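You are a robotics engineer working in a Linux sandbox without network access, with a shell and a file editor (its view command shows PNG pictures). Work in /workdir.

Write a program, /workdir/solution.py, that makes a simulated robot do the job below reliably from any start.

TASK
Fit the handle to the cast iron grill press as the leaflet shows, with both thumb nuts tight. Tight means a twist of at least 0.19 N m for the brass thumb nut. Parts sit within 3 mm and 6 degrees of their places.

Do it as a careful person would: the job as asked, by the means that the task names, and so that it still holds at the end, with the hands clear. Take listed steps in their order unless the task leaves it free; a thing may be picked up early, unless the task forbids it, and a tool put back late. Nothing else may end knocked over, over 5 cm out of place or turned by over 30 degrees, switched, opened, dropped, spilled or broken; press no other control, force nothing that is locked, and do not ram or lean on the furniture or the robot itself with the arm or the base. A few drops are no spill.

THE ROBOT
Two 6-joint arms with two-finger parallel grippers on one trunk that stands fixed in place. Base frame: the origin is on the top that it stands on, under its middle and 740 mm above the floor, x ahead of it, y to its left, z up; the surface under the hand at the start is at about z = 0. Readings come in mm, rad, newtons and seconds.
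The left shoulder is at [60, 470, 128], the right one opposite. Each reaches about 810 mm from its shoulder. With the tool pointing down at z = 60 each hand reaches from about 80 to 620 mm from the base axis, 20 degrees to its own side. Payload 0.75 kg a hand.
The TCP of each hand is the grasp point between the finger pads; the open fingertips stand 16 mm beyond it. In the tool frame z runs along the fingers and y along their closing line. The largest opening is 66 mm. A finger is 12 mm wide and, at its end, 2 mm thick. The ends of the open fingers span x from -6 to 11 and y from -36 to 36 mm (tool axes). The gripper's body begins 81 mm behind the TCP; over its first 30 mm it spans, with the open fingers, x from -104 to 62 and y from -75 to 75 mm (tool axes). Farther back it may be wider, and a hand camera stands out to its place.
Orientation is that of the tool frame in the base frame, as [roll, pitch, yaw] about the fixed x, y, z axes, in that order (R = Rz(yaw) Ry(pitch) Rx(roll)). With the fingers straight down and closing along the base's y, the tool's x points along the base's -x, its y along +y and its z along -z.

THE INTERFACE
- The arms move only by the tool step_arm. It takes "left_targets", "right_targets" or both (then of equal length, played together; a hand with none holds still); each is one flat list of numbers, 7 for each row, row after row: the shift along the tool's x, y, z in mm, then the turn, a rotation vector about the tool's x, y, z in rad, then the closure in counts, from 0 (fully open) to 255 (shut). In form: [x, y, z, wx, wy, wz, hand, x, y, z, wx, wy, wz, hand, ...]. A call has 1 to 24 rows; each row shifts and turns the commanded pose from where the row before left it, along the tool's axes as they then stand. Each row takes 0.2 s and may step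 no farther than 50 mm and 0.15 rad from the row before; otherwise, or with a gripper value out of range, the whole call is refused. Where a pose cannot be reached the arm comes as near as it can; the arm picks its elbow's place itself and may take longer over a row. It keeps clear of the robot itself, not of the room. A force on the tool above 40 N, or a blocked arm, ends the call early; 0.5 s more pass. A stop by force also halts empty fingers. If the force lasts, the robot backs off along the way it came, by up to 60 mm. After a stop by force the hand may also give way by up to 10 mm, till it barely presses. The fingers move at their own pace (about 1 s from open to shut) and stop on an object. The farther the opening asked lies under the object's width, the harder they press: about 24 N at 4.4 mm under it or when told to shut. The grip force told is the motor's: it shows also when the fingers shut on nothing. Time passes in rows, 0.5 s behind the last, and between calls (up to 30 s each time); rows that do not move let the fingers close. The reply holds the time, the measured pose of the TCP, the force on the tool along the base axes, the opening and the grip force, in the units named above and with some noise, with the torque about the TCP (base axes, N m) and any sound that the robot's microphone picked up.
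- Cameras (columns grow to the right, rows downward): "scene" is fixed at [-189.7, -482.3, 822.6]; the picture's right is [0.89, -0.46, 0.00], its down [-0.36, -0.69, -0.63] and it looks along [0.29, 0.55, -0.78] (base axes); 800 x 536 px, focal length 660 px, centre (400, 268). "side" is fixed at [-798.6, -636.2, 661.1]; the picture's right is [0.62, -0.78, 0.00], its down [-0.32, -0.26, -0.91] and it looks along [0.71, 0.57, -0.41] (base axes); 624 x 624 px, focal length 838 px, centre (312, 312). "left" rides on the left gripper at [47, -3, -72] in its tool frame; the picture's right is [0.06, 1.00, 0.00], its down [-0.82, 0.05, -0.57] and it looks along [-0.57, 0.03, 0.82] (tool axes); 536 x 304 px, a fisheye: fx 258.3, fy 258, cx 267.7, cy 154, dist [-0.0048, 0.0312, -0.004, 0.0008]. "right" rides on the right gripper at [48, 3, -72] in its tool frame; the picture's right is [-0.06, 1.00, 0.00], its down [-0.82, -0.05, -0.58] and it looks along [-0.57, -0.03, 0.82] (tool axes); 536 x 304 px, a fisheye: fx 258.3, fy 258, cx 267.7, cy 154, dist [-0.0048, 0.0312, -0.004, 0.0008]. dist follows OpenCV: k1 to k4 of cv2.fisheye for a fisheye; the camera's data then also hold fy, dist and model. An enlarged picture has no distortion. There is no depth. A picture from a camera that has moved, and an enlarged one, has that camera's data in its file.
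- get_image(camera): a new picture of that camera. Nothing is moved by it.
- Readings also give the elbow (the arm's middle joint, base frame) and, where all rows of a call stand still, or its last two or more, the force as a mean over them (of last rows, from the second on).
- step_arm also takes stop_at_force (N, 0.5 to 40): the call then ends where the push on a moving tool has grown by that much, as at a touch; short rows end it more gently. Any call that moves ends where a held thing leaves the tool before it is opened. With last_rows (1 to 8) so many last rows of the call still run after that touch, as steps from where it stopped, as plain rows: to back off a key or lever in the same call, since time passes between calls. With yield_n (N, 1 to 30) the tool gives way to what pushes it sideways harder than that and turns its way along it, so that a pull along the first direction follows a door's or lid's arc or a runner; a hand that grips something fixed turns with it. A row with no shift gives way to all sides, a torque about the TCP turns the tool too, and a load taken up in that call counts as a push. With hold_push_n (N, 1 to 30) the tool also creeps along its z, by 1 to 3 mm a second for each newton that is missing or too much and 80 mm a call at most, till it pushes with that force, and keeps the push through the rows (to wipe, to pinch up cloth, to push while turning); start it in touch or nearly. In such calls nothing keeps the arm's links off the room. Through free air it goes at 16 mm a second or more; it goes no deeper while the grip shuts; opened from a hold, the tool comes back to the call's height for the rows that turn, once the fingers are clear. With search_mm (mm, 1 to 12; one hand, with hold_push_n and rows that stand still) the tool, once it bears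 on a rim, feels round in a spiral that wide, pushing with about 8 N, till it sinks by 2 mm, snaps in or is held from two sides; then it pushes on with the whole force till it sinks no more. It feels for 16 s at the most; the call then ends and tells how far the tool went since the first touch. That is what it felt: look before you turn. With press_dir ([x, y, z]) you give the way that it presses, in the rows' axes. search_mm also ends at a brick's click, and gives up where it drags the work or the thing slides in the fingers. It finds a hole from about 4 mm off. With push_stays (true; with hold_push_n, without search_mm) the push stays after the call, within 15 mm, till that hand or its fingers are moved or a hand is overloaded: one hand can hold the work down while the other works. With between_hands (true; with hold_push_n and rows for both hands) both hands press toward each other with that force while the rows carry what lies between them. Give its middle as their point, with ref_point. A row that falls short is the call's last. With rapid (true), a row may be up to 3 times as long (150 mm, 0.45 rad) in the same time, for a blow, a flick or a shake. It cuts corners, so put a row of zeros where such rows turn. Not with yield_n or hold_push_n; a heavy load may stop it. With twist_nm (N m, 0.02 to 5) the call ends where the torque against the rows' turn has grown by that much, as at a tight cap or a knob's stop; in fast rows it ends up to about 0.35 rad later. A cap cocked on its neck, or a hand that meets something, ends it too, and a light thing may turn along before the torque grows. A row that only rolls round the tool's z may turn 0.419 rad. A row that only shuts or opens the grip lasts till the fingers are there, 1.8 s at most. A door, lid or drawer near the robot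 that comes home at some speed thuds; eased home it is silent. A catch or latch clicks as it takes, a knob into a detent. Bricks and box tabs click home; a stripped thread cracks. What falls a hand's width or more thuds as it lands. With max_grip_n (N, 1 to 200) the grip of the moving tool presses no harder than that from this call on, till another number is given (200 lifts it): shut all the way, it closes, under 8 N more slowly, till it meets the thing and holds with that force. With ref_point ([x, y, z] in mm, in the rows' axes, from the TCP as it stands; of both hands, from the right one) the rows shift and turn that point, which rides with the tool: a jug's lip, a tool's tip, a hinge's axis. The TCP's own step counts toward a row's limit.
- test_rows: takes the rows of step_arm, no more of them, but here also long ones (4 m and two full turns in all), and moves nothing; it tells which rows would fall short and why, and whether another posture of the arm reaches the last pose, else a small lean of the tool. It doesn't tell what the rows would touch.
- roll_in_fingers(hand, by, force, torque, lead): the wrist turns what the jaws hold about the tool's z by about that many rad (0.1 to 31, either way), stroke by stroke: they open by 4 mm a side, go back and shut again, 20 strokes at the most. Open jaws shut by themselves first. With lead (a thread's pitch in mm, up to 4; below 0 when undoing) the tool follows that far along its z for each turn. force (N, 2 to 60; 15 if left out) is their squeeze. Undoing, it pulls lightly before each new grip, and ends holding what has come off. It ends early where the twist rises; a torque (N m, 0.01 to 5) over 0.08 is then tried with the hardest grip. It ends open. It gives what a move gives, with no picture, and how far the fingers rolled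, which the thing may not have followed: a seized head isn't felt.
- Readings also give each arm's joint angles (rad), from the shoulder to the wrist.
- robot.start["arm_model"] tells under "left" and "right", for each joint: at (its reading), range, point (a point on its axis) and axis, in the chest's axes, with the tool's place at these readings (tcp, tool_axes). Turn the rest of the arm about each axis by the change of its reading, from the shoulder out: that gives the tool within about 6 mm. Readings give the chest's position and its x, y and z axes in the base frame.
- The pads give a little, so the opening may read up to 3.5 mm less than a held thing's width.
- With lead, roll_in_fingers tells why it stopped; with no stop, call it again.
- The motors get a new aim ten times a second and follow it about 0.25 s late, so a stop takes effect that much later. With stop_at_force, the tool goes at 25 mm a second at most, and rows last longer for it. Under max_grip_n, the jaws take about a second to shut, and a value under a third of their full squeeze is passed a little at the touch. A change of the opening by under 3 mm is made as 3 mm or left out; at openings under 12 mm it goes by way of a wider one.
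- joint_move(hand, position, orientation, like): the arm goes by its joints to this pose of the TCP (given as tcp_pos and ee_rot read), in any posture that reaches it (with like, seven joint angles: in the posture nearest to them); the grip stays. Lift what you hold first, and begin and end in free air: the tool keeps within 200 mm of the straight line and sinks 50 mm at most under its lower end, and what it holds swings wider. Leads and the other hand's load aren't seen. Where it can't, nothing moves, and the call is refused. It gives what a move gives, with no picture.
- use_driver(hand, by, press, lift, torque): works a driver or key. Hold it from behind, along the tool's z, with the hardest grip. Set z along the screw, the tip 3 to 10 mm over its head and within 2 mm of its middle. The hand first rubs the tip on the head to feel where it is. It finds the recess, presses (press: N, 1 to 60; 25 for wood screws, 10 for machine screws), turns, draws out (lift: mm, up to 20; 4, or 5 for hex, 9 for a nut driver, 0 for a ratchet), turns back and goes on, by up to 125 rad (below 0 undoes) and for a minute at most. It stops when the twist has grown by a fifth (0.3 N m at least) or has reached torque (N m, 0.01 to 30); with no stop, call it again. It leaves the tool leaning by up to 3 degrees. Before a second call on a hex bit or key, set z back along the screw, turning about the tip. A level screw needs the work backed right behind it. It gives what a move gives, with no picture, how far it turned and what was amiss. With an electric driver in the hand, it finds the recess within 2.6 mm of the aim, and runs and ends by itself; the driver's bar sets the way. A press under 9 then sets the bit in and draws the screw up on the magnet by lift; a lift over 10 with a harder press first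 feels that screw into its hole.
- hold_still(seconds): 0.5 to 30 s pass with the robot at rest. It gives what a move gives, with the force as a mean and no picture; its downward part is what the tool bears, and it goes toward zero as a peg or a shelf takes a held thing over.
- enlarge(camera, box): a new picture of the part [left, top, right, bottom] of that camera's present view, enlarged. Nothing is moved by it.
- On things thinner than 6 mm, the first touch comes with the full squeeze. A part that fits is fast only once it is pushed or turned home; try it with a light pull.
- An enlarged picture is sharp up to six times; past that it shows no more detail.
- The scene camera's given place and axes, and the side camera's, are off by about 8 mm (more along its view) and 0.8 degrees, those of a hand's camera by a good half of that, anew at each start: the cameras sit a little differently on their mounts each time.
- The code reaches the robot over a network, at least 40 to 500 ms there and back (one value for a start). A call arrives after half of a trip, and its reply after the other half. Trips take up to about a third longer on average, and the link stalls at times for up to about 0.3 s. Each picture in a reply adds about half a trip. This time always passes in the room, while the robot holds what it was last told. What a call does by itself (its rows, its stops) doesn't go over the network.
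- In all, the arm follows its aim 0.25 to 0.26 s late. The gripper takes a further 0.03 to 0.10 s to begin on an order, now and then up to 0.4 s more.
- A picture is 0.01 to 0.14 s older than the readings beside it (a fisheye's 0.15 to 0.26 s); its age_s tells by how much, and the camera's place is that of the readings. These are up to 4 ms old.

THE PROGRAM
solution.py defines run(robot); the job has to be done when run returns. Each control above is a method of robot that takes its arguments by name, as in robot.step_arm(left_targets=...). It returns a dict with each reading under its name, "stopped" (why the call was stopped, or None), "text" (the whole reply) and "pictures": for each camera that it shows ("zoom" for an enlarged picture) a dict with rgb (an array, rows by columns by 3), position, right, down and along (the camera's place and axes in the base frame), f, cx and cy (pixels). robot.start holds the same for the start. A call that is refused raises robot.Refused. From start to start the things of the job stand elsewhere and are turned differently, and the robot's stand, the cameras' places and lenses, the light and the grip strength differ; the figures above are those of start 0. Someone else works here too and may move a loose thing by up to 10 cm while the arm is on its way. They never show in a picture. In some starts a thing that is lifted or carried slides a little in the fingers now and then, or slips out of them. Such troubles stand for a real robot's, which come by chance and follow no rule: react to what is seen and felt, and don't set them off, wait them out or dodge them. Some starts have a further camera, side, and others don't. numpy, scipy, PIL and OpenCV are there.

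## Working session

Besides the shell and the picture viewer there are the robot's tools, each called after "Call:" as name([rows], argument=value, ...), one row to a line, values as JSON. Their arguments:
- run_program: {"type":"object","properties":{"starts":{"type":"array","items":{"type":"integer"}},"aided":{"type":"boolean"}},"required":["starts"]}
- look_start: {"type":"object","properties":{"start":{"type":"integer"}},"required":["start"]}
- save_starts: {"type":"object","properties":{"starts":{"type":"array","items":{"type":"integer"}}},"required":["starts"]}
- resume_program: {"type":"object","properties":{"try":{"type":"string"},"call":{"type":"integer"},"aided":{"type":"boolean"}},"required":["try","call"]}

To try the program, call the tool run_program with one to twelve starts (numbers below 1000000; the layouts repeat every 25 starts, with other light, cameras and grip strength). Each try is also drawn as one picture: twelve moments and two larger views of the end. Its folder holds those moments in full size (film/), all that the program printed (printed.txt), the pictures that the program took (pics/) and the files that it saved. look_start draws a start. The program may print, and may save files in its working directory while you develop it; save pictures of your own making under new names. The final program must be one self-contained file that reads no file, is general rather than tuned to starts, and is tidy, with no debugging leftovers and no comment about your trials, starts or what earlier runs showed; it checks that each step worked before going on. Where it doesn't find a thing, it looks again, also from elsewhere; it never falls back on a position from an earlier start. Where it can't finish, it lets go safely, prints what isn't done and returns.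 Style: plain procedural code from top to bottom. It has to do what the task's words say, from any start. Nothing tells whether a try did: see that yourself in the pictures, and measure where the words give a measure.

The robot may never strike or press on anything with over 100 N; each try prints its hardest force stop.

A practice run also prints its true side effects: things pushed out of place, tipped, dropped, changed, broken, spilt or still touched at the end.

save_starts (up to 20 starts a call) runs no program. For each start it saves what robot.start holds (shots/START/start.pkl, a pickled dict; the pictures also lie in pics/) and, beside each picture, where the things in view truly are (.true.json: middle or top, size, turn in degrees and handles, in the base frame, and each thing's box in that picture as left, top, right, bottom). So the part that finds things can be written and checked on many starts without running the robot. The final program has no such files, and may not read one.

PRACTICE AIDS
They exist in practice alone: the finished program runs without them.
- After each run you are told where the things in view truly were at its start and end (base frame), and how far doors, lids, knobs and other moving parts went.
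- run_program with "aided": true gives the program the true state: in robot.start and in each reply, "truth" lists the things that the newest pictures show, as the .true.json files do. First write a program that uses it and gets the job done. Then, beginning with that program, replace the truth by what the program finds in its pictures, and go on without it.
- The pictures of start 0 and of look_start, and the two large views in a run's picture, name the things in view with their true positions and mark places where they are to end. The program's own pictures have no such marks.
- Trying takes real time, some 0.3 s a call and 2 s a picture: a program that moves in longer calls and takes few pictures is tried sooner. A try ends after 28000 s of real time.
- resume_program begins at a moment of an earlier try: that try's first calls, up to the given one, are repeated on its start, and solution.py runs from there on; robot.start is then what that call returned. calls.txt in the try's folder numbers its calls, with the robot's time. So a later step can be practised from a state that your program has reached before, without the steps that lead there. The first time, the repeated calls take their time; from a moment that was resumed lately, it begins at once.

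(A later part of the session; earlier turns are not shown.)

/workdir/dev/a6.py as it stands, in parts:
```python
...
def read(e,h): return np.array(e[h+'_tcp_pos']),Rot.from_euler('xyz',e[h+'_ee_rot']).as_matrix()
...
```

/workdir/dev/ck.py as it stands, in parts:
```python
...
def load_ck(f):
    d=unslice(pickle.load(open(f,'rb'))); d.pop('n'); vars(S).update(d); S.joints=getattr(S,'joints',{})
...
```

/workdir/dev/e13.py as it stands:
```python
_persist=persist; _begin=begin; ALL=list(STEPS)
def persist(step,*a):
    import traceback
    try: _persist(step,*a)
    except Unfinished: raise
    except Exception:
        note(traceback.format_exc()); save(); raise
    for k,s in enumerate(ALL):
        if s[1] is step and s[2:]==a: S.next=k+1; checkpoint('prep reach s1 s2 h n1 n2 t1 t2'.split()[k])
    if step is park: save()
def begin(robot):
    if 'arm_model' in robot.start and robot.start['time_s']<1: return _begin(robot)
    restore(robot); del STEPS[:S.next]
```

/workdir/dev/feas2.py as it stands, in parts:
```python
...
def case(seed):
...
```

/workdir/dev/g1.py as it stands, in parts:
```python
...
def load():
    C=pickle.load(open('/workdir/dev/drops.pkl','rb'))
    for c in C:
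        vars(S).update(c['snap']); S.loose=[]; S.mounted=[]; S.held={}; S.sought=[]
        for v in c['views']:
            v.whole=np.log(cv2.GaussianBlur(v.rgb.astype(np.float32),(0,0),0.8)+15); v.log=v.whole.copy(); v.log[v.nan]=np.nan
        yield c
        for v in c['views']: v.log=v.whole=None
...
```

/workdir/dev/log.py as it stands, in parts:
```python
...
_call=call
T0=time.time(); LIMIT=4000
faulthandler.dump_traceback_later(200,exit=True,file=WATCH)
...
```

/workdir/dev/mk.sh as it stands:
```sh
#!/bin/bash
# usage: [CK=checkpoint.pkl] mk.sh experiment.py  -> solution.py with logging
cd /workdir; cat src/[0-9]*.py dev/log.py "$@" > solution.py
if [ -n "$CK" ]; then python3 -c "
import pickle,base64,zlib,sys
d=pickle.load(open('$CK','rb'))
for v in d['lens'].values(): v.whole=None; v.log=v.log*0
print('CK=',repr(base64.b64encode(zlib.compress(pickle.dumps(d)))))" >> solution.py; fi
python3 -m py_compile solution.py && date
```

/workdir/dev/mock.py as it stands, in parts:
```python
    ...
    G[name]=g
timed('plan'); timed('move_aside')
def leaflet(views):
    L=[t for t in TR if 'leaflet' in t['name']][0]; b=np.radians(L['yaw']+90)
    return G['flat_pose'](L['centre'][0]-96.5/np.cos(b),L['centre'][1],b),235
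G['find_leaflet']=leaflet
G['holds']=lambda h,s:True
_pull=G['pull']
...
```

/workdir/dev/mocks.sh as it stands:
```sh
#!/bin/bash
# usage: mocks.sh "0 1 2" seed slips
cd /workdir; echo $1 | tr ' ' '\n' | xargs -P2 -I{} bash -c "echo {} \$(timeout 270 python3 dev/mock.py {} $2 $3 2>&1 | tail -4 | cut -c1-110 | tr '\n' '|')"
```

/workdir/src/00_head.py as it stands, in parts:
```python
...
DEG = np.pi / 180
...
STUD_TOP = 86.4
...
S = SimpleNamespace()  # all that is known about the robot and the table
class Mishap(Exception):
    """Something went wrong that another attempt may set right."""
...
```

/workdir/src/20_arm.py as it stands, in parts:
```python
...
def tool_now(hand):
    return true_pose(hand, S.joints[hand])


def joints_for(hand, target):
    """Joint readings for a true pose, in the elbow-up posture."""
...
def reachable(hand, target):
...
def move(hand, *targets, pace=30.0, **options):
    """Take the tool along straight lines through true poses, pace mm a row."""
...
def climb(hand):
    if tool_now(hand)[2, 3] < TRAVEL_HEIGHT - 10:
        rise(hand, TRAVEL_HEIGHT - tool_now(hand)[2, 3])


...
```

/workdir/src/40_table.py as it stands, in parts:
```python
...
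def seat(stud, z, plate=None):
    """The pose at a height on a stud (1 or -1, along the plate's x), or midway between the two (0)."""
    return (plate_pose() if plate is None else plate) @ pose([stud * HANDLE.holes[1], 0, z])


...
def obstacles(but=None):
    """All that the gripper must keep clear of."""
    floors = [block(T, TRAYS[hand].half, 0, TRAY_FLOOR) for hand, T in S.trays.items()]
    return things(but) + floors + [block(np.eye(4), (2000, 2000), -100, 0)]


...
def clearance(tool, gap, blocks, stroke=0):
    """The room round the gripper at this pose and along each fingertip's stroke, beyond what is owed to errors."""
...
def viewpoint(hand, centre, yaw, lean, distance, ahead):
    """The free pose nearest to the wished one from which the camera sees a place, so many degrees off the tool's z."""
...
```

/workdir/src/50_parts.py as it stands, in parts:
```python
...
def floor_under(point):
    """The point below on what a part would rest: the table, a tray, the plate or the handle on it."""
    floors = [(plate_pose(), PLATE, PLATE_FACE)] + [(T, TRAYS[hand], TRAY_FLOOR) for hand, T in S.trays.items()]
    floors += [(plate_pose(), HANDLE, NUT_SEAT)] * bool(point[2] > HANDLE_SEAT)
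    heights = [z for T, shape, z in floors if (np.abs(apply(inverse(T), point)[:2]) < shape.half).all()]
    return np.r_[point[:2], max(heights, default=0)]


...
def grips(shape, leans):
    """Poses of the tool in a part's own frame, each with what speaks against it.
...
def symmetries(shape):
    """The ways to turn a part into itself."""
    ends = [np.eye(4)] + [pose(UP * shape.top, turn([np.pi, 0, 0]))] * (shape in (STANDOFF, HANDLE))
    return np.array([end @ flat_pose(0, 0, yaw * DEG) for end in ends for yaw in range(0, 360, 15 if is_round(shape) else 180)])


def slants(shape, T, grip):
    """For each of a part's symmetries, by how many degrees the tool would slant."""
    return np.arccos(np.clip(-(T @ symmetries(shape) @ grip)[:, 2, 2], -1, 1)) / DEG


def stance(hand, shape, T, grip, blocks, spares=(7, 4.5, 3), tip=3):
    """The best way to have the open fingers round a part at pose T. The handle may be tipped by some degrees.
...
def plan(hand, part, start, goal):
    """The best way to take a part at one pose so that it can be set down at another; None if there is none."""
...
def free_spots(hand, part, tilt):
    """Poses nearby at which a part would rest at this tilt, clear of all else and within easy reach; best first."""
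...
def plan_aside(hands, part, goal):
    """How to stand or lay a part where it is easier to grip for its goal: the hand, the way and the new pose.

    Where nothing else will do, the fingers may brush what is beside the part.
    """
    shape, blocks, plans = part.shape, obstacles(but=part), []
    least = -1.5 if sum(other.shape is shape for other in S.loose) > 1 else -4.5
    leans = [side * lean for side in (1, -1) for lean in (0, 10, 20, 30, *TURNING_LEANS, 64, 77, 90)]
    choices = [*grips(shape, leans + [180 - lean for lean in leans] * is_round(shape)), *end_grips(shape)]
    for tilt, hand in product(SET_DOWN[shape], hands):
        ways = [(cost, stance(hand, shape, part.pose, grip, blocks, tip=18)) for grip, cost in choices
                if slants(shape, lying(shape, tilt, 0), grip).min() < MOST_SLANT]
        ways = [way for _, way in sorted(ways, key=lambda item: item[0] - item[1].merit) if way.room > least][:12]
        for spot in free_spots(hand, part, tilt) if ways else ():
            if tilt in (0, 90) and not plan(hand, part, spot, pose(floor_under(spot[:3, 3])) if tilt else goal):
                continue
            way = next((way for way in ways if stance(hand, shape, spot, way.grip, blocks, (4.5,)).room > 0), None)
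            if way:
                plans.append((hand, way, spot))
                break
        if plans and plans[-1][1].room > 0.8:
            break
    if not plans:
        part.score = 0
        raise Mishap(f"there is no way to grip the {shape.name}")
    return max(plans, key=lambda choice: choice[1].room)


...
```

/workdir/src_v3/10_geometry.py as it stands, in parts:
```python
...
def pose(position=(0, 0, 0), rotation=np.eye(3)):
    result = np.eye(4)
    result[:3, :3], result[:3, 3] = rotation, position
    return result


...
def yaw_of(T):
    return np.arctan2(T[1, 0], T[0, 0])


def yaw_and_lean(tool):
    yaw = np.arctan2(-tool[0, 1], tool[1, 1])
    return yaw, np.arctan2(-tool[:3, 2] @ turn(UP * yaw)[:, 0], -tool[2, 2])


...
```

```bash
cd /workdir && cat > /tmp/p.py <<'E'
import sys; sys.path.insert(0,'/workdir/dev')
from feas2 import *
part,goal,txt=case(3); shape=part.shape; h='right'; blocks=obstacles(but=part)
part.pose=next(free_spots(h,part,180)); print(part.pose[:3,3],S.leaflet[0][:3,3],S.trays[h][:3,3])
ch=[(g,c) for g,c in grips(shape,[128,135,142])][2::6]
print([round(float(stance(h,shape,part.pose,g,blocks,tip=18).room),1) for g,c in ch])
for k,spot in enumerate(free_spots(h,part,90)):
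    if k>15: break
    g=ch[0][0]; L=(spot@symmetries(shape))[slants(shape,spot,g).argmin()]; tool=L@g
    print(k,spot[:3,3].round(),bool(plan(h,part,spot,pose(floor_under(spot[:3,3])))),round(float(stance(h,shape,spot,g,blocks,(4.5,)).room),1),np.degrees(yaw_and_lean(tool)).round(),round(clearance(tool,33,blocks),1),reachable(h,tool),joints_for(h,tool)[0])
print(S.arm[h].limits.T)
E
timeout 200 python3 /tmp/p.py | cut -c1-150
```

```text
[ 310. -336.   15.] [261.63  -2.05   0.  ] [ 137. -268.    0.]
[1.3, 1.3, 1.3]
0 [ 310. -328.   12.] True -inf [90. 38.] -66.7 True [ 0.82  0.35  2.02 -0.45  1.32 -0.51]
1 [ 305. -331.   12.] True -3.7 [135.  38.] -3.7 True [ 0.98  0.13  2.37 -0.82  0.97 -0.78]
2 [ 302. -336.   12.] True -1.9 [180.  38.] -1.9 True [ 0.86 -0.12  2.72 -1.45  0.49 -0.97]
3 [ 305. -341.   12.] False -inf [-135.   38.] -7.5 False [ 0.25 -0.17  2.78  1.74  0.33  0.95]
4 [ 310. -344.   12.] False 3.0 [-90.  38.] 3.7 True [-0.    0.07  2.47  0.94  0.86  0.84]
5 [ 315. -341.   12.] False 3.0 [-45.  38.] 3.7 True [0.11 0.3  2.1  0.53 1.24 0.59]
6 [ 318. -336.   12.] False 3.0 [-0. 38.] 3.7 True [0.34 0.44 1.85 0.2  1.49 0.25]
7 [ 315. -331.   12.] False -inf [45. 38.] -73.0 True [ 0.59  0.46  1.82 -0.12  1.52 -0.15]
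8 [ 310. -376.   12.] True -inf [90. 38.] -21.4 True [ 0.72  0.27  2.16 -0.51  1.24 -0.55]
9 [ 305. -379.   12.] True -2.5 [135.  38.] -2.5 True [ 0.86  0.04  2.51 -0.91  0.89 -0.79]
10 [ 302. -384.   12.] False -inf [180.  38.] -1.9 False [ 0.64 -0.22  2.83 -1.64  0.38 -0.97]
11 [ 305. -389.   12.] False -inf [-135.   38.] -7.5 False [-0.06 -0.19  2.8   1.47  0.48  0.96]
12 [ 310. -392.   12.] False 3.0 [-90.  38.] 3.7 True [-0.19  0.08  2.45  0.84  0.95  0.76]
13 [ 315. -389.   12.] True 3.0 [-45.  38.] 3.7 True [-0.03  0.29  2.11  0.46  1.28  0.5 ]
14 [ 318. -384.   12.] False 3.0 [-0. 38.] 3.7 True [0.22 0.41 1.91 0.14 1.48 0.16]
15 [ 315. -379.   12.] False -inf [45. 38.] -37.6 True [ 0.48  0.4   1.93 -0.19  1.46 -0.22]
[[-3.05 -1.82  0.03 -3.05 -1.83 -3.05]
 [ 3.05  1.22  3.11  3.05  2.2   3.05]]
```

```bash
cd /workdir && cat > /tmp/p.py <<'E'
import sys; sys.path.insert(0,'/workdir/dev')
from feas2 import *
part,goal,txt=case(3); shape=part.shape; h='right'; blocks=obstacles(but=part)
for _ in range(2):
    t=time.time(); h,way,spot=plan_aside([h],part,goal); print(spot[:3,3],spot[2,2],way.room,time.time()-t); part.pose=spot
g=list(grips(shape,[128]))[2][0]
print([(k,s[:2,3].round().tolist()) for k,s in enumerate(free_spots(h,part,90)) if stance(h,shape,s,g,blocks,(4.5,)).room>0])
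print([k for k,s in enumerate(free_spots(h,part,90)) if plan(h,part,s,pose(floor_under(s[:3,3])))])
E
timeout 200 python3 /tmp/p.py | cut -c1-650
```

```text
[ 310. -336.   15.] -1.0 2.4999999999999964 14.921516418457031
[ 310. -336.   15.] -1.0 2.5 17.7272310256958
[(4, [310.0, -344.0]), (5, [315.0, -341.0]), (6, [318.0, -336.0]), (12, [310.0, -392.0]), (13, [315.0, -389.0]), (14, [318.0, -384.0]), (20, [262.0, -404.0]), (21, [267.0, -401.0]), (22, [270.0, -396.0]), (28, [286.0, -308.0]), (29, [291.0, -305.0]), (33, [257.0, -343.0]), (36, [262.0, -356.0]), (37, [267.0, -353.0]), (38, [270.0, -348.0]), (45, [171.0, -257.0])]
[0, 1, 2, 8, 9, 13, 16, 17, 24, 25, 29, 30, 32, 33, 34, 37, 41]
```

```bash
cd /workdir && python3 - <<'E'
import sys; sys.path.insert(0,'dev')
from ed import *
s=open('src/50_parts.py').read()
a=s.index("        ways = [way for _, way in sorted(ways, key=lambda item: item[0] - item[1].merit) if way.room > least][:12]"); b=s.index("        if plans and plans[-1][1].room > 0.8:")
s=s[:a]+'''        ways = [way for _, way in sorted(ways, key=lambda item: item[0] - item[1].merit) if way.room > least][:6]
        for way, spot in product(ways, free_spots(hand, part, tilt) if ways else ()):
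            onward = pose(floor_under(spot[:3, 3])) if tilt else goal
            if (stance(hand, shape, spot, way.grip, blocks, (4.5,)).room > 0
                    and (tilt not in (0, 90) or plan(hand, part, spot, onward))):
                plans.append((hand, way, spot))
                break
'''+s[b:]
open('src/50_parts.py','w').write(s)
E
cat > dev/e15.py <<'E'
rng=np.random.default_rng(int(time.time()*1000)%10**6)
WHO={'standoff':2,'handle':0,'nut':2}
_set_on=set_on
def set_on(hand,stud,z):
    """practice: open the fingers on the way now and then"""
    global play
    part=S.held[hand]; name=part.shape.name
    if not WHO[name]: return _set_on(hand,stud,z)
    WHO[name]-=1
    climb(hand); S.held.pop(hand); here=tool_now(hand); old=play
    def p(hand,rows,end,**o):
        rows=np.reshape(rows,(-1,7)); k=rng.integers(max(1,len(rows)-4)); rows[k:,6]=40; S.grip[hand]=40; S.k=k/max(1,len(rows)-3)
        return old(hand,rows.ravel().tolist(),end,**o)
    target=viewpoint(hand,seat(stud,STUD_TOP)[:3,3],rng.uniform(-1,1),rng.uniform(0,.5),150,12)
    play=p
    try: move(hand,target)
    finally: play=old
    S.dropped=tool_now(hand)[:3,3]*[1,1,0]
    raise Mishap('DROP '+name)
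E
(timeout 200 python3 dev/feas2.py "[3,4,8,38,58]" > /tmp/a0 2>&1 &); timeout 200 python3 dev/feas2.py "[5,17,76,85,96]" > /tmp/a1 2>&1; sleep 5; cat /tmp/a0 /tmp/a1 | cut -c1-170; dev/mk.sh dev/e13.py dev/e15.py; dev/mocks.sh "4 12" 2 0
```

```text
3 nut 180 [ 184. -239.   12.] yaw 192  ['r 1.3  [-48.  38.] ->90', 'direct r 4.1 [135. -52.]'] 6
4 nut 180 [  96. -173.   12.] yaw 322  ['r 1.7  [-8. 20.] ->180', 'r 1.3  [ 0. 38.] ->90', 'direct r 3.8 [-45. -45.]'] 19
8 nut 180 [  81. -154.    8.] yaw 176  ['r 1.7  [-34.  20.] ->180', 'r 1.3  [-15.  38.] ->90', 'direct r 4.3 [-45. -45.]'] 30
38 standoff 90 [114. 118.  12.] yaw 16  ['l -0.2 end [16. 30.] ->90', 'l 1.5  [-0. 38.] ->0', 'direct l 5.5 [-0. 18.]'] 20
58 nut 180 [ 123. -130.   20.] yaw 181  ['r 1.4  [-74.  30.] ->180', 'r 1.3  [-15.  38.] ->90', 'direct r 4.3 [-45. -45.]'] 35
5 nut 180 [216. -88.   7.] yaw 164  ['r 2.0  [-76.  10.] ->180', 'r 1.3  [-15.  38.] ->90', 'direct r 4.1 [135. -52.]'] 26
17 nut 180 [ 199. -174.    8.] yaw 245  ['r 2.5  [80. -0.] ->180', 'r 1.3  [-75.  38.] ->90', 'direct r 1.1 [ 90. -52.]'] 23
76 nut 180 [ 158. -108.   20.] yaw 140  ['r 1.3  [ 95. -52.] ->90', 'direct r 4.3 [-45. -45.]'] 10
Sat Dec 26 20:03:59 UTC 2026
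12 File "/workdir/dev/mock.py", line 78, in timed| f=G[name]| ~^^^^^^|KeyError: 'move_aside'|
4 File "/workdir/dev/mock.py", line 78, in timed| f=G[name]| ~^^^^^^|KeyError: 'move_aside'|
```

```bash
cd /workdir && sed -i "s/timed('move_aside')/timed('plan_aside')/" dev/mock.py && dev/mk.sh dev/e13.py && dev/mocks.sh "4 0" 1 3; dev/mk.sh dev/e13.py dev/e15.py; sed -i 's/LIMIT=4000/LIMIT=6000/' dev/log.py; dev/mk.sh dev/e13.py dev/e15.py; timeout 100 python3 dev/mock.py 12 | tail -3 | cut -c1-200
```

```text
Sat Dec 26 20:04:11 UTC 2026
0 File "solution.py", line 1305, in pick| if not holds(hand, shape, way.grip):| ~~~~~^^^^^^^^^^^^^^^^^^^^^^^|TypeError: <lambda>() takes 2 positional arguments but 3 were given|
4 File "solution.py", line 1305, in pick| if not holds(hand, shape, way.grip):| ~~~~~^^^^^^^^^^^^^^^^^^^^^^^|TypeError: <lambda>() takes 2 positional arguments but 3 were given|
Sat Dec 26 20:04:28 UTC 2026
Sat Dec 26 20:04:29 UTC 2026Traceback (most recent call last):
  File "/workdir/dev/mock.py", line 95, in <module>
    r=Robot(int(sys.argv[1])); G['run'](r); print('mock ran to its end after',r.n,'moves')
                               ~~~~~~~~^^^
  File "solution.py", line 1731, in run
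    persist(*left_to_do[0][1:])
    ~~~~~~~^^^^^^^^^^^^^^^^^^^^
  File "solution.py", line 1793, in persist
    try: _persist(step,*a)
         ~~~~~~~~^^^^^^^^^
  File "solution.py", line 1688, in persist
    return step(*arguments)
  File "solution.py", line 1583, in mount
    hand = fetch(shape, seat(stud, z))
  File "solution.py", line 1386, in fetch
    pick(hand, part, way)
    ~~~~^^^^^^^^^^^^^^^^^
  File "/workdir/dev/mock.py", line 68, in pick
    _pick(hand,part,way); k=int(np.argmin([np.linalg.norm(mid(p)-mid(part)) for p in W])); W.pop(k)
    ~~~~~^^^^^^^^^^^^^^^
  File "solution.py", line 1305, in pick
    if not holds(hand, shape, way.grip):
           ~~~~~^^^^^^^^^^^^^^^^^^^^^^^
TypeError: <lambda>() takes 2 positional arguments but 3 were given
```

```bash
cd /workdir && sed -i "s/G\['holds'\]=lambda h,s:True/G['holds']=lambda *a:True/" dev/mock.py && dev/mk.sh dev/e13.py && dev/mocks.sh "4 0" 1 3; dev/mk.sh dev/e13.py dev/e15.py; timeout 100 python3 dev/mock.py 12 2>&1| tail -3 | cut -c1-200
```

```text
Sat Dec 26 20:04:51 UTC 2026
4 The handle is fitted and both nuts are tight.|mock ran to its end after 450 moves|
0
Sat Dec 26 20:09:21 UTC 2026
Stopped because no standoff was found. Not done: set the first standoff, set the second standoff, set the handle, set the first nut, set the second nut, tighten the first nut, tighten the second nut
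mock ran to its end after 263 moves
```

```bash
cd /tmp/mock; grep -E "FELL|MISHAP|SLOW|stage|put|pick|over" 0_1_3/notes.txt | tail -12| cut -c1-130
```

```text
[365 0s] SLOW plan_aside 30
[365 0s] stage right 180 [ 274. -396.   15.]
[370 0s] pick nut 2.5 2.0 [-105.   -0.] 37.6 1 [0. 0. 0. 0. 0. 0.]
[374 0s] put [ 274. -396.   15.] 2.5 [-105.   -0.]
[390 0s] SLOW plan_aside 31
[390 0s] stage right 180 [ 274. -396.   15.]
[395 0s] pick nut 2.5 2.0 [-105.   -0.] 37.6 1 [0. 0. 0. 0. 0. 0.]
[399 0s] put [ 274. -396.   15.] 2.5 [-105.   -0.]
[415 0s] SLOW plan_aside 30
[415 0s] stage right 180 [ 274. -396.   15.]
[420 0s] pick nut 2.5 2.0 [-105.   -0.] 37.6 1 [0. 0. 0. 0. 0. 0.]
[424 0s] put [ 274. -396.   15.] 2.5 [-105.   -0.]
```

Call:
run_program(starts=[401,403,406,409,412,415,418,420], aided=true)

```text
start 401: the program ran to its end; ended at 2013 s after 850 calls; force stops 16, the hardest at 59 N; side effects: none; picture: runs/025_start401/film.png
truly, at the start (base frame, mm): grill press plate middle [193.0, -34.0, 44.0], turned -93.0 degrees; wooden press handle middle [128.0, 215.0, 15.0], turned 169.0 degrees; steel standoff middle [127.0, 126.0, 22.0], turned 118.0 degrees; steel standoff middle [230.0, 111.0, 18.0], turned -17.0 degrees; brass thumb nut middle [77.0, -226.0, 12.0], turned -66.0 degrees; brass thumb nut middle [122.0, -273.0, 12.0], turned 89.0 degrees; grill press leaflet middle [381.0, 2.0, 133.0], turned -87.0 degrees; press handle tray middle [135.0, 185.0, 7.0], turned -90.0 degrees; press nut tray middle [135.0, -265.0, 7.0], turned -90.0 degrees
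truly, at the end (base frame, mm): grill press plate middle [194.0, -32.0, 44.0], turned -93.0 degrees; wooden press handle middle [194.0, -31.0, 63.0], turned -93.0 degrees; steel standoff middle [197.0, 16.0, 34.0], turned 158.0 degrees; steel standoff middle [192.0, -80.0, 34.0], turned -123.0 degrees; brass thumb nut middle [192.0, -80.0, 81.0], turned -86.0 degrees; brass thumb nut middle [197.0, 16.0, 81.0], turned -24.0 degrees; press nut tray middle [135.0, -264.0, 7.0], turned -90.0 degrees; press handle tray middle [135.0, 185.0, 7.0], turned -90.0 degrees
The handle is fitted and both nuts are tight.

start 403: the program ran to its end; ended at 1949 s after 886 calls; force stops 0; side effects: none; picture: runs/025_start403/film.png
truly, at the start (base frame, mm): grill press plate middle [137.0, -65.0, 44.0], turned -80.0 degrees; wooden press handle middle [170.0, 203.0, 15.0], turned -88.0 degrees; steel standoff middle [64.0, 236.0, 22.0], turned 167.0 degrees; steel standoff middle [193.0, 101.0, 18.0], turned -142.0 degrees; brass thumb nut middle [205.0, -262.0, 12.0], turned 177.0 degrees; brass thumb nut middle [143.0, -314.0, 12.0], turned -159.0 degrees; grill press leaflet middle [358.0, 3.0, 133.0], turned -87.0 degrees; press nut tray middle [137.0, -268.0, 7.0], turned -96.0 degrees; press handle tray middle [135.0, 202.0, 7.0], turned -88.0 degrees
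truly, at the end (base frame, mm): grill press plate middle [170.0, -72.0, 44.0], turned -99.0 degrees; wooden press handle middle [169.0, -72.0, 63.0], turned 81.0 degrees; steel standoff middle [162.0, -120.0, 34.0], turned 65.0 degrees; steel standoff middle [177.0, -25.0, 34.0], turned -167.0 degrees; brass thumb nut middle [162.0, -120.0, 81.0], turned 89.0 degrees; brass thumb nut middle [177.0, -25.0, 81.0], turned 38.0 degrees; press nut tray middle [137.0, -267.0, 7.0], turned -96.0 degrees; press handle tray middle [135.0, 203.0, 7.0], turned -88.0 degrees
The handle is fitted and both nuts are tight.

start 406: the program ran to its end; ended at 3135 s after 1317 calls; force stops 0; side effects: none; picture: runs/025_start406/film.png
truly, at the start (base frame, mm): grill press plate middle [131.0, -61.0, 44.0], turned -84.0 degrees; wooden press handle middle [178.0, 204.0, 15.0], turned -91.0 degrees; steel standoff middle [131.0, 285.0, 22.0], turned 114.0 degrees; steel standoff middle [163.0, 81.0, 18.0], turned -33.0 degrees; brass thumb nut middle [169.0, -287.0, 12.0], turned -150.0 degrees; brass thumb nut middle [174.0, -216.0, 12.0], turned 128.0 degrees; grill press leaflet middle [352.0, -103.0, 133.0], turned -93.0 degrees; press handle tray middle [143.0, 204.0, 7.0], turned -91.0 degrees; press nut tray middle [129.0, -268.0, 7.0], turned -87.0 degrees
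truly, at the end (base frame, mm): grill press plate middle [167.0, -61.0, 44.0], turned -99.0 degrees; wooden press handle middle [167.0, -61.0, 63.0], turned -99.0 degrees; steel standoff middle [159.0, -108.0, 34.0], turned 179.0 degrees; steel standoff middle [174.0, -14.0, 34.0], turned 62.0 degrees; brass thumb nut middle [148.0, -207.0, 12.0], turned -31.0 degrees; brass thumb nut middle [153.0, -278.0, 12.0], turned 99.0 degrees; press nut tray middle [130.0, -266.0, 7.0], turned -87.0 degrees; press handle tray middle [143.0, 204.0, 7.0], turned -91.0 degrees; grill press leaflet middle [352.0, -103.0, 133.0], turned -93.0 degrees
Stopped because the nut could not be gripped for its place. Not done: set the first nut, set the second nut, tighten the first nut, tighten the second nut

start 409: the program ran to its end; ended at 859 s after 382 calls; force stops 0; side effects: none; picture: runs/025_start409/film.png
truly, at the start (base frame, mm): grill press plate middle [167.0, -32.0, 44.0], turned -95.0 degrees; wooden press handle middle [170.0, 185.0, 15.0], turned -90.0 degrees; steel standoff middle [63.0, 289.0, 18.0], turned 165.0 degrees; steel standoff middle [107.0, 265.0, 22.0], turned -106.0 degrees; brass thumb nut middle [157.0, -213.0, 12.0], turned -133.0 degrees; brass thumb nut middle [147.0, -263.0, 12.0], turned -89.0 degrees; grill press leaflet middle [383.0, -172.0, 133.0], turned -85.0 degrees; press nut tray middle [142.0, -269.0, 7.0], turned -88.0 degrees; press handle tray middle [135.0, 185.0, 7.0], turned -90.0 degrees
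truly, at the end (base frame, mm): grill press plate middle [172.0, -31.0, 44.0], turned -98.0 degrees; wooden press handle middle [170.0, 185.0, 15.0], turned -90.0 degrees; steel standoff middle [63.0, 289.0, 18.0], turned 165.0 degrees; steel standoff middle [90.0, -35.0, 8.0], turned -158.0 degrees; brass thumb nut middle [157.0, -213.0, 12.0], turned -133.0 degrees; brass thumb nut middle [147.0, -263.0, 12.0], turned -89.0 degrees; press nut tray middle [142.0, -269.0, 7.0], turned -88.0 degrees; press handle tray middle [135.0, 185.0, 7.0], turned -90.0 degrees; grill press leaflet middle [454.0, -84.0, 133.0], turned -90.0 degrees
Stopped because the fingers did not get down round the standoff. Not done: set the first standoff, set the second standoff, set the handle, set the first nut, set the second nut, tighten the first nut, tighten the second nut

start 412: the program ran to its end; ended at 1311 s after 665 calls; force stops 0; side effects: none; picture: runs/025_start412/film.png
truly, at the start (base frame, mm): grill press plate middle [208.0, -57.0, 44.0], turned -71.0 degrees; wooden press handle middle [206.0, 188.0, 15.0], turned -86.0 degrees; steel standoff middle [278.0, 163.0, 18.0], turned 174.0 degrees; steel standoff middle [143.0, 100.0, 22.0], turned -176.0 degrees; brass thumb nut middle [204.0, -217.0, 12.0], turned -179.0 degrees; brass thumb nut middle [127.0, -264.0, 12.0], turned -128.0 degrees; grill press leaflet middle [439.0, -43.0, 133.0], turned -89.0 degrees; press nut tray middle [182.0, -268.0, 7.0], turned -95.0 degrees; press handle tray middle [171.0, 185.0, 7.0], turned -86.0 degrees
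truly, at the end (base frame, mm): grill press plate middle [204.0, -61.0, 44.0], turned -72.0 degrees; wooden press handle middle [204.0, -60.0, 63.0], turned -72.0 degrees; steel standoff middle [219.0, -106.0, 34.0], turned 92.0 degrees; steel standoff middle [189.0, -15.0, 34.0], turned 103.0 degrees; brass thumb nut middle [189.0, -15.0, 81.0], turned 80.0 degrees; brass thumb nut middle [219.0, -106.0, 81.0], turned 80.0 degrees; press nut tray middle [183.0, -270.0, 7.0], turned -97.0 degrees; press handle tray middle [171.0, 185.0, 7.0], turned -86.0 degrees
The handle is fitted and both nuts are tight.

start 415: the program ran to its end; ended at 1461 s after 808 calls; force stops 0; side effects: none; picture: runs/025_start415/film.png
truly, at the start (base frame, mm): grill press plate middle [140.0, -68.0, 44.0], turned -80.0 degrees; wooden press handle middle [165.0, 163.0, 15.0], turned 100.0 degrees; steel standoff middle [77.0, 187.0, 22.0], turned 42.0 degrees; steel standoff middle [40.0, 126.0, 18.0], turned -104.0 degrees; brass thumb nut middle [117.0, -210.0, 12.0], turned 22.0 degrees; brass thumb nut middle [166.0, -283.0, 12.0], turned -57.0 degrees; grill press leaflet middle [376.0, 12.0, 133.0], turned -89.0 degrees; press nut tray middle [129.0, -269.0, 7.0], turned -87.0 degrees; press handle tray middle [137.0, 181.0, 7.0], turned -90.0 degrees
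truly, at the end (base frame, mm): grill press plate middle [168.0, -77.0, 44.0], turned -96.0 degrees; wooden press handle middle [169.0, -78.0, 63.0], turned -96.0 degrees; steel standoff middle [173.0, -29.0, 34.0], turned 66.0 degrees; steel standoff middle [163.0, -125.0, 34.0], turned -54.0 degrees; brass thumb nut middle [164.0, -125.0, 81.0], turned 58.0 degrees; brass thumb nut middle [173.0, -29.0, 81.0], turned -136.0 degrees; press nut tray middle [130.0, -270.0, 7.0], turned -87.0 degrees; press handle tray middle [137.0, 181.0, 7.0], turned -90.0 degrees
The handle is fitted and both nuts are tight.

start 418: the program ran to its end; ended at 1972 s after 930 calls; force stops 0; side effects: none; picture: runs/025_start418/film.png
truly, at the start (base frame, mm): grill press plate middle [147.0, -53.0, 44.0], turned -113.0 degrees; wooden press handle middle [170.0, 185.0, 15.0], turned -90.0 degrees; steel standoff middle [120.0, 111.0, 22.0], turned -61.0 degrees; steel standoff middle [69.0, 269.0, 22.0], turned -100.0 degrees; brass thumb nut middle [165.0, -308.0, 12.0], turned 28.0 degrees; brass thumb nut middle [135.0, -231.0, 12.0], turned -137.0 degrees; grill press leaflet middle [391.0, -105.0, 133.0], turned -84.0 degrees; press nut tray middle [155.0, -254.0, 7.0], turned -90.0 degrees
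truly, at the end (base frame, mm): grill press plate middle [171.0, -52.0, 44.0], turned -102.0 degrees; wooden press handle middle [171.0, -53.0, 63.0], turned 78.0 degrees; steel standoff middle [161.0, -99.0, 34.0], turned 163.0 degrees; steel standoff middle [181.0, -5.0, 34.0], turned -73.0 degrees; brass thumb nut middle [181.0, -5.0, 81.0], turned -142.0 degrees; brass thumb nut middle [161.0, -99.0, 81.0], turned -107.0 degrees; press nut tray middle [154.0, -254.0, 7.0], turned -90.0 degrees; press handle tray middle [135.0, 185.0, 7.0], turned -90.0 degrees; grill press leaflet middle [391.0, -105.0, 133.0], turned -84.0 degrees
The handle is fitted and both nuts are tight.

start 420: the program ran to its end; ended at 3164 s after 1360 calls; force stops 59, the hardest at 77 N; side effects: none; picture: runs/025_start420/film.png
truly, at the start (base frame, mm): grill press plate middle [143.0, -55.0, 44.0], turned -94.0 degrees; wooden press handle middle [170.0, 185.0, 15.0], turned -90.0 degrees; steel standoff middle [69.0, 120.0, 22.0], turned 111.0 degrees; steel standoff middle [125.0, 259.0, 22.0], turned -24.0 degrees; brass thumb nut middle [153.0, -249.0, 12.0], turned 100.0 degrees; brass thumb nut middle [207.0, -237.0, 12.0], turned -76.0 degrees; press nut tray middle [138.0, -256.0, 7.0], turned -93.0 degrees
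truly, at the end (base frame, mm): grill press plate middle [168.0, -51.0, 44.0], turned -105.0 degrees; wooden press handle middle [168.0, -52.0, 63.0], turned 75.0 degrees; steel standoff middle [155.0, -97.0, 34.0], turned -57.0 degrees; steel standoff middle [181.0, -5.0, 34.0], turned 32.0 degrees; brass thumb nut middle [181.0, -5.0, 87.0], turned -101.0 degrees; brass thumb nut middle [172.0, -114.0, 20.0], turned -105.0 degrees; press nut tray middle [138.0, -256.0, 7.0], turned -93.0 degrees; press handle tray middle [135.0, 185.0, 7.0], turned -90.0 degrees; grill press leaflet middle [454.0, -122.0, 133.0], turned -90.0 degrees
Stopped because there is no way to grip the nut. Not done: set the second nut, tighten the first nut, tighten the second nut
```

```bash
cd /workdir; F='MISHAP|stage|put|pick|over|examine|TRUTH steel|TRUTH brass|<|CHECK'; for s in 420; do echo == $s; grep -E "$F" runs/025_start$s/notes.txt | cut -c1-150 | uniq -f2 | awk '/<step/{n++; if(n>6) next} {print}' | head -90; done
```

```text
== 420
[81 164s] CHECKPOINT prep call 81
[101 206s] CHECKPOINT reach call 101
[111 228s] pick standoff 5.3 3.5 [15. 24.] 30 0.99 [ 0.19  0.09 -0.66  0.    0.    0.  ]
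[118 241s]    TRUTH steel standoff [182.0, 68.0, 8.0] yaw 54.0 tilt 90 [0.0, 15.0]
[118 241s]    <step_arm> ['heard: thud'] None
[118 241s] MISHAP DROP standoff
[130 266s] examine standoff [188.    67.3    9.85] 129 [187.99  67.11   7.29] 91
[130 266s] stage left 90 [310.   342.     7.85]
[135 292s] pick standoff 1.4 1.3 [-35.74   0.  ] 22 0.8 [-0.67 -0.12  0.57 -0.27  0.14  0.  ]
[145 307s] put [310.   342.     7.85] 2.8 [90. -0.]
[152 323s]    TRUTH steel standoff [304.0, 323.0, 8.0] yaw 180.0 tilt 90 [0.0, 15.0]
[163 342s] examine standoff [310.   324.     7.85] 80 [309.27 322.33   8.84] 88
[163 342s] stage left 0 [310.  336.    0.1]
[168 366s] pick standoff 1.5 0.4 [89.31 38.  ] 30 0.75 [-0.07 -0.78  0.32  0.73 -0.07  0.  ]
[174 376s] put [310.  336.    0.1] 2.1 [-75. -52.]
[192 414s] examine standoff [310.  336.   18.1] 154 [309.55 334.73  18.78] 1
[197 434s] pick standoff 5.5 3.8 [15.05  6.  ] 30 0.78 [-0.7   0.52  0.19 -0.   -0.   -0.  ]
[205 451s]    <step_arm> ['heard: thud'] None
[205 451s] MISHAP DROP standoff
[218 480s] examine standoff [154.26  -3.34  20.1 ] -63 [141.93  -9.74  21.09] 87
[226 502s] examine standoff [282.26 -85.84  18.25] -68 [273.47 -91.98  21.71] 80
[234 525s] examine standoff [ 232.26 -195.84   18.25] -44 [ 221.78 -207.61   10.89] 85
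[245 553s] examine standoff [130.02 257.6   21.96] 156 [130.04 256.91  22.23] 1
[250 568s] pick standoff 5.5 3.9 [2.97 6.  ] 30 0.82 [-0.81  0.08 -0.47 -0.    0.   -0.  ]
[256 577s] over 3.0 2.6 [59.79  6.46]
[272 600s] CHECKPOINT s1 call 272
[285 629s] examine standoff [291.69 269.87  18.19] 143 [291.47 270.54  18.65] 1
[290 650s] pick standoff 5.5 3.1 [98.17 24.  ] 30 0.98 [-1.47  0.67  0.48 -0.    0.   -0.  ]
[296 658s] over 3.0 1.3 [44.78 24.29]
[312 683s] CHECKPOINT s2 call 312
[322 705s] pick handle 5.5 3.2 [-89.88  18.  ] 44 0.85 [ 1.34 -0.72 -0.68  0.    0.    0.48]
[330 716s] over 3.0 2.2 [74.88 18.47]
[349 749s] CHECKPOINT h call 349
[360 770s] pick nut 4.4 4.0 [0. 0.] 37.6 0.81 [-0.55 -1.04  0.08  0.   -0.    0.  ]
[367 785s]    TRUTH brass thumb nut [130.0, -109.0, 22.0] yaw -123.0 tilt 49 [8.0, 35.0]
[367 785s]    <step_arm> ['heard: thud'] None
[367 785s] MISHAP DROP nut
[381 813s] examine nut [195.64  10.35  84.55] -78 [185.37   8.79 106.11] 82
[391 834s] examine nut [ 215.37 -236.87   11.51] 172 [ 213.94 -238.33   11.05] 0
[396 848s] pick nut 4.8 4.0 [ 4.41 -0.  ] 37.6 0.93 [ 0.46 -0.06  0.05  0.    0.   -0.  ]
[403 864s]    TRUTH brass thumb nut [172.0, -114.0, 20.0] yaw -105.0 tilt 180 [12.0, 27.0]
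[403 864s]    <step_arm> ['heard: thud'] None
[403 864s] MISHAP DROP nut
[420 900s] examine nut [ 181.34 -123.25   12.55] -32 [ 178.96 -115.47   18.85] 179
[430 927s] examine nut [ 126.84 -114.25   12.55] -44 [ 137.63 -110.11   21.76] 53
[450 984s] examine nut [235.7   16.7   12.55] -85 [228.11  15.33  26.9 ] 39
[461 1012s] examine nut [ 178.66 -114.95   19.37] -71 [ 179.1 -115.8   17.2] 177
[475 1045s] examine nut [ 190.7  -145.8    12.55] -115 [ 182.81 -132.84   38.43] 11
[487 1076s] examine nut [ 170.14 -114.15   85.7 ] -98 [ 163.93 -105.92   86.97] 80
[495 1095s] examine nut [ 231.7  -189.3    12.55] -88 [ 221.25 -201.02   29.75] 88
[504 1116s] examine nut [ 135.7  -108.7    19.61] 148 [ 138.   -110.24   22.56] 49
[504 1116s] stage right 90 [ 310.  -376.5   11.7]
[510 1144s] pick nut -1.2 -14.2 [ 57.12 -37.22] 21 0.82 [-0.66 -0.24 -2.74  0.05 -0.08  0.  ]
[521 1161s] put [ 310.  -376.5   11.7] 3.0 [180.   0.]
[528 1176s]    TRUTH brass thumb nut [304.0, -384.0, 11.0] yaw 0.0 tilt 90 [-5.0, 28.0]
[540 1198s] examine nut [ 310.  -384.    11.7] 143 [ 309.82 -384.55   10.66] 90
[547 1220s] pick nut 4.1 2.7 [ 90.38 -52.  ] 37.6 0.83 [-0.14 -2.05  0.99 -0.23  0.16  0.  ]
[553 1230s]    TRUTH brass thumb nut [305.0, -384.0, 12.0] yaw 1.0 tilt 90 [-5.0, 28.0]
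[556 1232s] over 3.0 2.1 [-45.16  38.6 ]
[578 1260s] CHECKPOINT n1 call 578
[591 1286s] examine nut [ 191.2  -146.8    12.55] -120 [ 194.98 -144.13   27.24] 36
[598 1313s]    <step_arm> ['stops so far: 1, the hardest at 40 N', 'stopped in row 10 (right hand): the force on the tool passed its limit at 40 N (th
[599 1314s]    <joint_move> ['stops so far: 1, the hardest at 40 N'] None
[600 1317s]    <step_arm> ['stops so far: 1, the hardest at 40 N'] None
[601 1317s] examine nut [ 392.2  -324.8    12.55] 0 [0.  0.  7.5] 0
[603 1321s]    <joint_move> ['stops so far: 1, the hardest at 40 N'] None
[607 1328s]    <joint_move> ['stops so far: 1, the hardest at 40 N'] None
[609 1331s] examine nut [ 178.53 -115.4    19.39] -108 [ 180.51 -115.18    8.97] 4
[611 1342s]    <joint_move> ['stops so far: 1, the hardest at 40 N'] None
[615 1355s]    <joint_move> ['stops so far: 1, the hardest at 40 N'] None
[619 1366s]    <joint_move> ['stops so far: 1, the hardest at 40 N'] None
[623 1373s]    <joint_move> ['stops so far: 1, the hardest at 40 N'] None
[625 1376s] examine nut [ 230.2  -190.8    12.55] -88 [ 234.56 -202.4     7.55] 68
[627 1387s]    <joint_move> ['stops so far: 1, the hardest at 40 N'] None
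[631 1400s]    <joint_move> ['stops so far: 1, the hardest at 40 N'] None
[635 1413s]    <joint_move> ['stops so far: 1, the hardest at 40 N'] None
[639 1426s]    <joint_move> ['stops so far: 1, the hardest at 40 N'] None
[641 1429s]    <joint_move> ['stops so far: 2, the hardest at 46 N'] None
[642 1431s] examine nut [ 494.2  -275.3    12.55] 0 [0.  0.  7.5] 0
[643 1432s]    <joint_move> ['stops so far: 3, the hardest at 47 N'] None
[645 1435s]    <joint_move> ['stops so far: 4, the hardest at 47 N'] None
[646 1437s] examine nut [ 492.7  -319.3    12.55] 0 [0.  0.  7.5] 0
[647 1438s]    <joint_move> ['stops so far: 5, the hardest at 47 N'] None
[651 1443s]    <joint_move> ['stops so far: 5, the hardest at 47 N'] None
[653 1445s] examine nut [ 411.7 -267.8    9.5] 15 [ 436.77 -270.31    7.77] 61
[655 1456s]    <joint_move> ['stops so far: 5, the hardest at 47 N'] None
[659 1470s]    <joint_move> ['stops so far: 5, the hardest at 47 N'] None
[663 1483s]    <joint_move> ['stops so far: 5, the hardest at 47 N'] None
[665 1486s]    <joint_move> ['stops so far: 6, the hardest at 50 N'] None
[667 1489s] examine nut [ 435.7  -271.3    12.55] -62 [ 415.94 -283.02    5.56] 9
```

```bash
cd /workdir && grep -hE "stopped in|could not|blocked" runs/025_start420/notes.txt runs/025_start401/notes.txt | cut -c1-420 | awk 'NR==1||NR==2||NR==6' ; python3 - <<'E'
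import sys; sys.path.insert(0,'/workdir/dev')
from ck import *
for r,ck in (('025_start420','n1'),('025_start401','t2')):
    load_ck(f'runs/{r}/ck_{ck}.pkl'); print(r,S.leaflet[0][:3,3],yaw_of(S.leaflet[0])/DEG,S.leaflet[1])
    L=pickle.load(open(f'runs/{r}/log.pkl','rb'))['log']; n=0
    for e in L:
        if e['r'].get('stopped') and 'torque' not in e['r']['text']:
            h='left' if 'left_targets' in e['args'] or e['args'].get('hand')=='left' else 'right'; n+=1
            if n<9: print(e['n'],e['name'],h,e['r'][h+'_tcp_pos'],e['r'][h+'_ee_rot'],e['r'][h+'_force'],e['cmd'][h][:3,3].round(),e['r']['stopped'][:50])
E
F='MISHAP|stage|put|pick|over|examine|TRUTH steel|TRUTH brass|stopped in|CHECK'; for s in 401; do echo == $s; grep -E "$F" runs/025_start$s/notes.txt | cut -c1-130 | uniq -f2 | head -70; done
```

```text
[598 1313s]    <step_arm> ['stops so far: 1, the hardest at 40 N', 'stopped in row 10 (right hand): the force on the tool passed its limit at 40 N (the readings are from after the stop); the commanded pose is now the measured one'] stopped in row 10 (right hand): the force on the tool passed its limit at 40 N (the readings are from after the stop); the commanded pose is now the measured one
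[640 1428s]    <step_arm> ['stops so far: 2, the hardest at 46 N', 'stopped in row 7 (right hand): the force on the tool passed its limit at 46 N (the readings are from after the stop); the commanded pose is now the measured one'] stopped in row 7 (right hand): the force on the tool passed its limit at 46 N (the readings are from after the stop); the commanded pose is now the measured one
[664 1485s]    <step_arm> ['stops so far: 6, the hardest at 50 N', 'stopped in row 6 (right hand): the force on the tool passed its limit at 50 N (the readings are from after the stop); the commanded pose is now the measured one'] stopped in row 6 (right hand): the force on the tool passed its limit at 50 N (the readings are from after the stop); the commanded pose is now the measured one
025_start420 [294.23 -11.37   0.  ] 10.000000000000002 236.0
025_start401 [281.27  -5.85   0.  ] 5.000000000000001 228.0
== 401
[79 187s] CHECKPOINT prep call 79
[79 187s] CHECKPOINT reach call 79
[87 206s] pick standoff 5.5 3.8 [ 0. 12.] 30 0.87 [ 0.13 -0.1  -0.29 -0.   -0.    0.  ]
[94 221s] MISHAP DROP standoff
[108 255s] examine standoff [ 156.19 -114.08    9.85] -63 [ 157.67 -116.09   24.53] 78
[118 286s] examine standoff [160.69  10.92  20.1 ] -56 [149.48  -4.83  20.99] 83
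[129 316s] examine standoff [157.69 -51.08  18.25] -41 [156.27 -58.29  12.05] 87
[140 347s] examine standoff [126.8  124.81  21.81] 168 [125.52 124.58  21.64] 1
[146 366s] pick standoff 5.5 3.8 [ 7.37 12.  ] 30 0.88 [-0.51  0.21 -0.73  0.    0.    0.  ]
[157 388s]    TRUTH steel standoff [130.0, 153.0, 12.0] yaw 178.0 tilt 90 [2.0, 22.0]
[157 388s] MISHAP DROP standoff
[169 417s] examine standoff [129.55 154.06   9.85] 99 [126.79 154.04   9.47] 92
[169 417s] stage left 90 [226.   390.     7.85]
[174 445s] pick standoff 4.5 3.7 [-0.96 15.  ] 50 0.57 [-1.31  0.6   0.8  -0.2  -0.27 -0.  ]
[180 456s]    TRUTH steel standoff [129.0, 153.0, 12.0] yaw 178.0 tilt 90 [2.0, 22.0]
[181 458s] put [226.   390.     7.85] 3.0 [-0. -0.]
[187 472s]    TRUTH steel standoff [234.0, 369.0, 8.0] yaw 179.0 tilt 90 [-2.0, 18.0]
[198 494s] examine standoff [226.   372.     7.85] 105 [226.57 371.05   8.43] 89
[198 494s] stage left 0 [226.  384.    0.1]
[203 516s] pick standoff 1.5 0.3 [ 90.16 -45.  ] 30 0.85 [-0.59  0.39 -0.82  0.3   0.09  0.  ]
[211 531s] put [226.  384.    0.1] 3.0 [-0. 45.]
[229 568s] examine standoff [226.  384.   18.1] 157 [225.66 384.22  18.69] 1
[234 584s] pick standoff 5.5 4.0 [1.15 0.  ] 30 0.86 [-0.66 -0.21  0.01 -0.    0.    0.  ]
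[239 593s]    TRUTH steel standoff [233.0, 382.0, 18.0] yaw 161.0 tilt 180 [0.0, 36.0]
[241 595s] over 3.0 3.0 [-2.1   0.21]
[255 622s]    TRUTH steel standoff [196.0, 14.0, 34.0] yaw 158.0 tilt 180 [16.0, 52.0]
[257 624s] CHECKPOINT s1 call 257
[266 640s] examine standoff [227.86 113.86  17.81] 164 [227.5  114.16  17.19] 0
[271 662s] pick standoff 5.5 3.7 [ -0.01 -18.  ] 30 0.79 [ 0.27 -0.6  -0.37 -0.   -0.    0.  ]
[278 673s] over 3.0 1.4 [-107.13  -17.99]
[298 708s] CHECKPOINT s2 call 298
[308 730s] pick handle 5.5 3.7 [-10.03  12.  ] 44 0.78 [-0.39 -0.65 -0.77 -0.   -0.    0.27]
[314 741s] over 3.0 2.2 [87.74 11.9 ]
[338 784s] CHECKPOINT h call 338
[349 809s] pick nut 3.4 3.1 [-15.  12.] 37.6 0.91 [-0.24 -0.15  0.15  0.   -0.   -0.  ]
[356 826s]    TRUTH brass thumb nut [95.0, -150.0, 8.0] yaw 57.0 tilt 180 [0.0, 15.0]
[356 826s] MISHAP DROP nut
[373 866s] examine nut [ 104.38 -142.28    9.6 ] 345 [  97.55 -148.52    7.18] 180
[373 866s] stage right 180 [ 310. -372.   15.]
[378 889s] pick nut 1.7 1.2 [-31.76  20.  ] 32.6 0.98 [ 0.07 -0.36  1.18 -0.11  0.12  0.  ]
[381 896s]    TRUTH brass thumb nut [96.0, -150.0, 8.0] yaw 56.0 tilt 180 [0.0, 15.0]
[382 898s] put [ 310. -372.   15.] 1.7 [ 0. 20.]
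[388 912s]    TRUTH brass thumb nut [307.0, -375.0, 8.0] yaw 88.0 tilt 180 [0.0, 15.0]
[399 933s] examine nut [ 310.  -372.     7.5] 328 [ 310.42 -371.16    6.53] 180
[399 933s] stage right 90 [ 304.7 -366.7   11.7]
[404 960s] pick nut 1.3 0.7 [-0.63 38.  ] 29.6 0.94 [-0.08  0.19  1.04 -0.   -0.41 -0.  ]
[409 970s] put [ 304.7 -366.7   11.7] 0.9 [-45. -52.]
[415 985s]    TRUTH brass thumb nut [307.0, -373.0, 11.0] yaw 44.0 tilt 90 [0.0, 23.0]
[426 1007s] examine nut [ 310.  -372.    11.7] 213 [ 310.82 -370.07   10.11] 90
[433 1031s] pick nut 4.1 2.4 [135.05 -52.  ] 37.6 0.85 [-1.32 -0.1   0.76 -0.34  0.23 -0.  ]
[438 1041s]    TRUTH brass thumb nut [308.0, -373.0, 11.0] yaw 44.0 tilt 90 [0.0, 23.0]
[441 1053s]    TRUTH brass thumb nut [400.0, -432.0, 8.0] yaw -105.0 tilt 180 [0.0, 15.0]
[442 1054s] MISHAP DROP nut
[458 1094s] examine nut [ 148.39 -113.13   12.55] -129 [ 149.72 -105.97   29.77] 31
[466 1119s] examine nut [ 124.65 -270.63   11.7 ] 168 [ 124.85 -271.01   10.77] 0
[471 1137s] pick nut 4.1 3.8 [-0.02 12.  ] 37.6 0.91 [-0.16 -0.05 -0.54  0.   -0.    0.  ]
[478 1149s] over 3.0 2.3 [-76.95  12.  ]
[493 1174s]    TRUTH steel standoff [195.0, 14.0, 34.0] yaw 158.0 tilt 180 [16.0, 52.0]
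[496 1176s] CHECKPOINT n1 call 496
[508 1205s] examine nut [ 230.2  -120.8    12.55] -128 [ 224.58 -108.3    30.03] 89
[519 1240s] examine nut [192.35 -99.18  84.55] -73 [200.6  -89.91  99.02] 91
[534 1290s] examine nut [ 219.7  -189.3    12.55] -104 [ 212.32 -194.15   -4.85] 91
[546 1329s] examine nut [ 151.7  -113.8    12.55] -62 [173.38 -98.41  19.79] 83
[565 1402s]    <step_arm> ['stops so far: 1, the hardest at 41 N', 'stopped in row 9 (right hand): the force on the tool passed it
[569 1408s] examine nut [ 402.13 -426.11    7.4 ] 167 [ 403.93 -427.3     6.89] 180
[569 1408s] stage right 90 [ 304.7 -390.7   11.7]
[573 1429s]    <step_arm> ['stops so far: 2, the hardest at 59 N', 'stopped in row 11 (right hand): the force on the tool passed i
[575 1429s] pick nut 1.3 0.7 [ 0.44 38.  ] 29.6 0.91 [ 0.4   0.21  0.58 -0.63  0.44 -0.  ]
[576 1432s]    <step_arm> ['stops so far: 3, the hardest at 59 N', 'stopped in row 5 (right hand): the force on the tool passed it
[577 1435s]    <step_arm> ['stops so far: 4, the hardest at 59 N', 'stopped in row 11 (right hand): the force on the tool passed i
```

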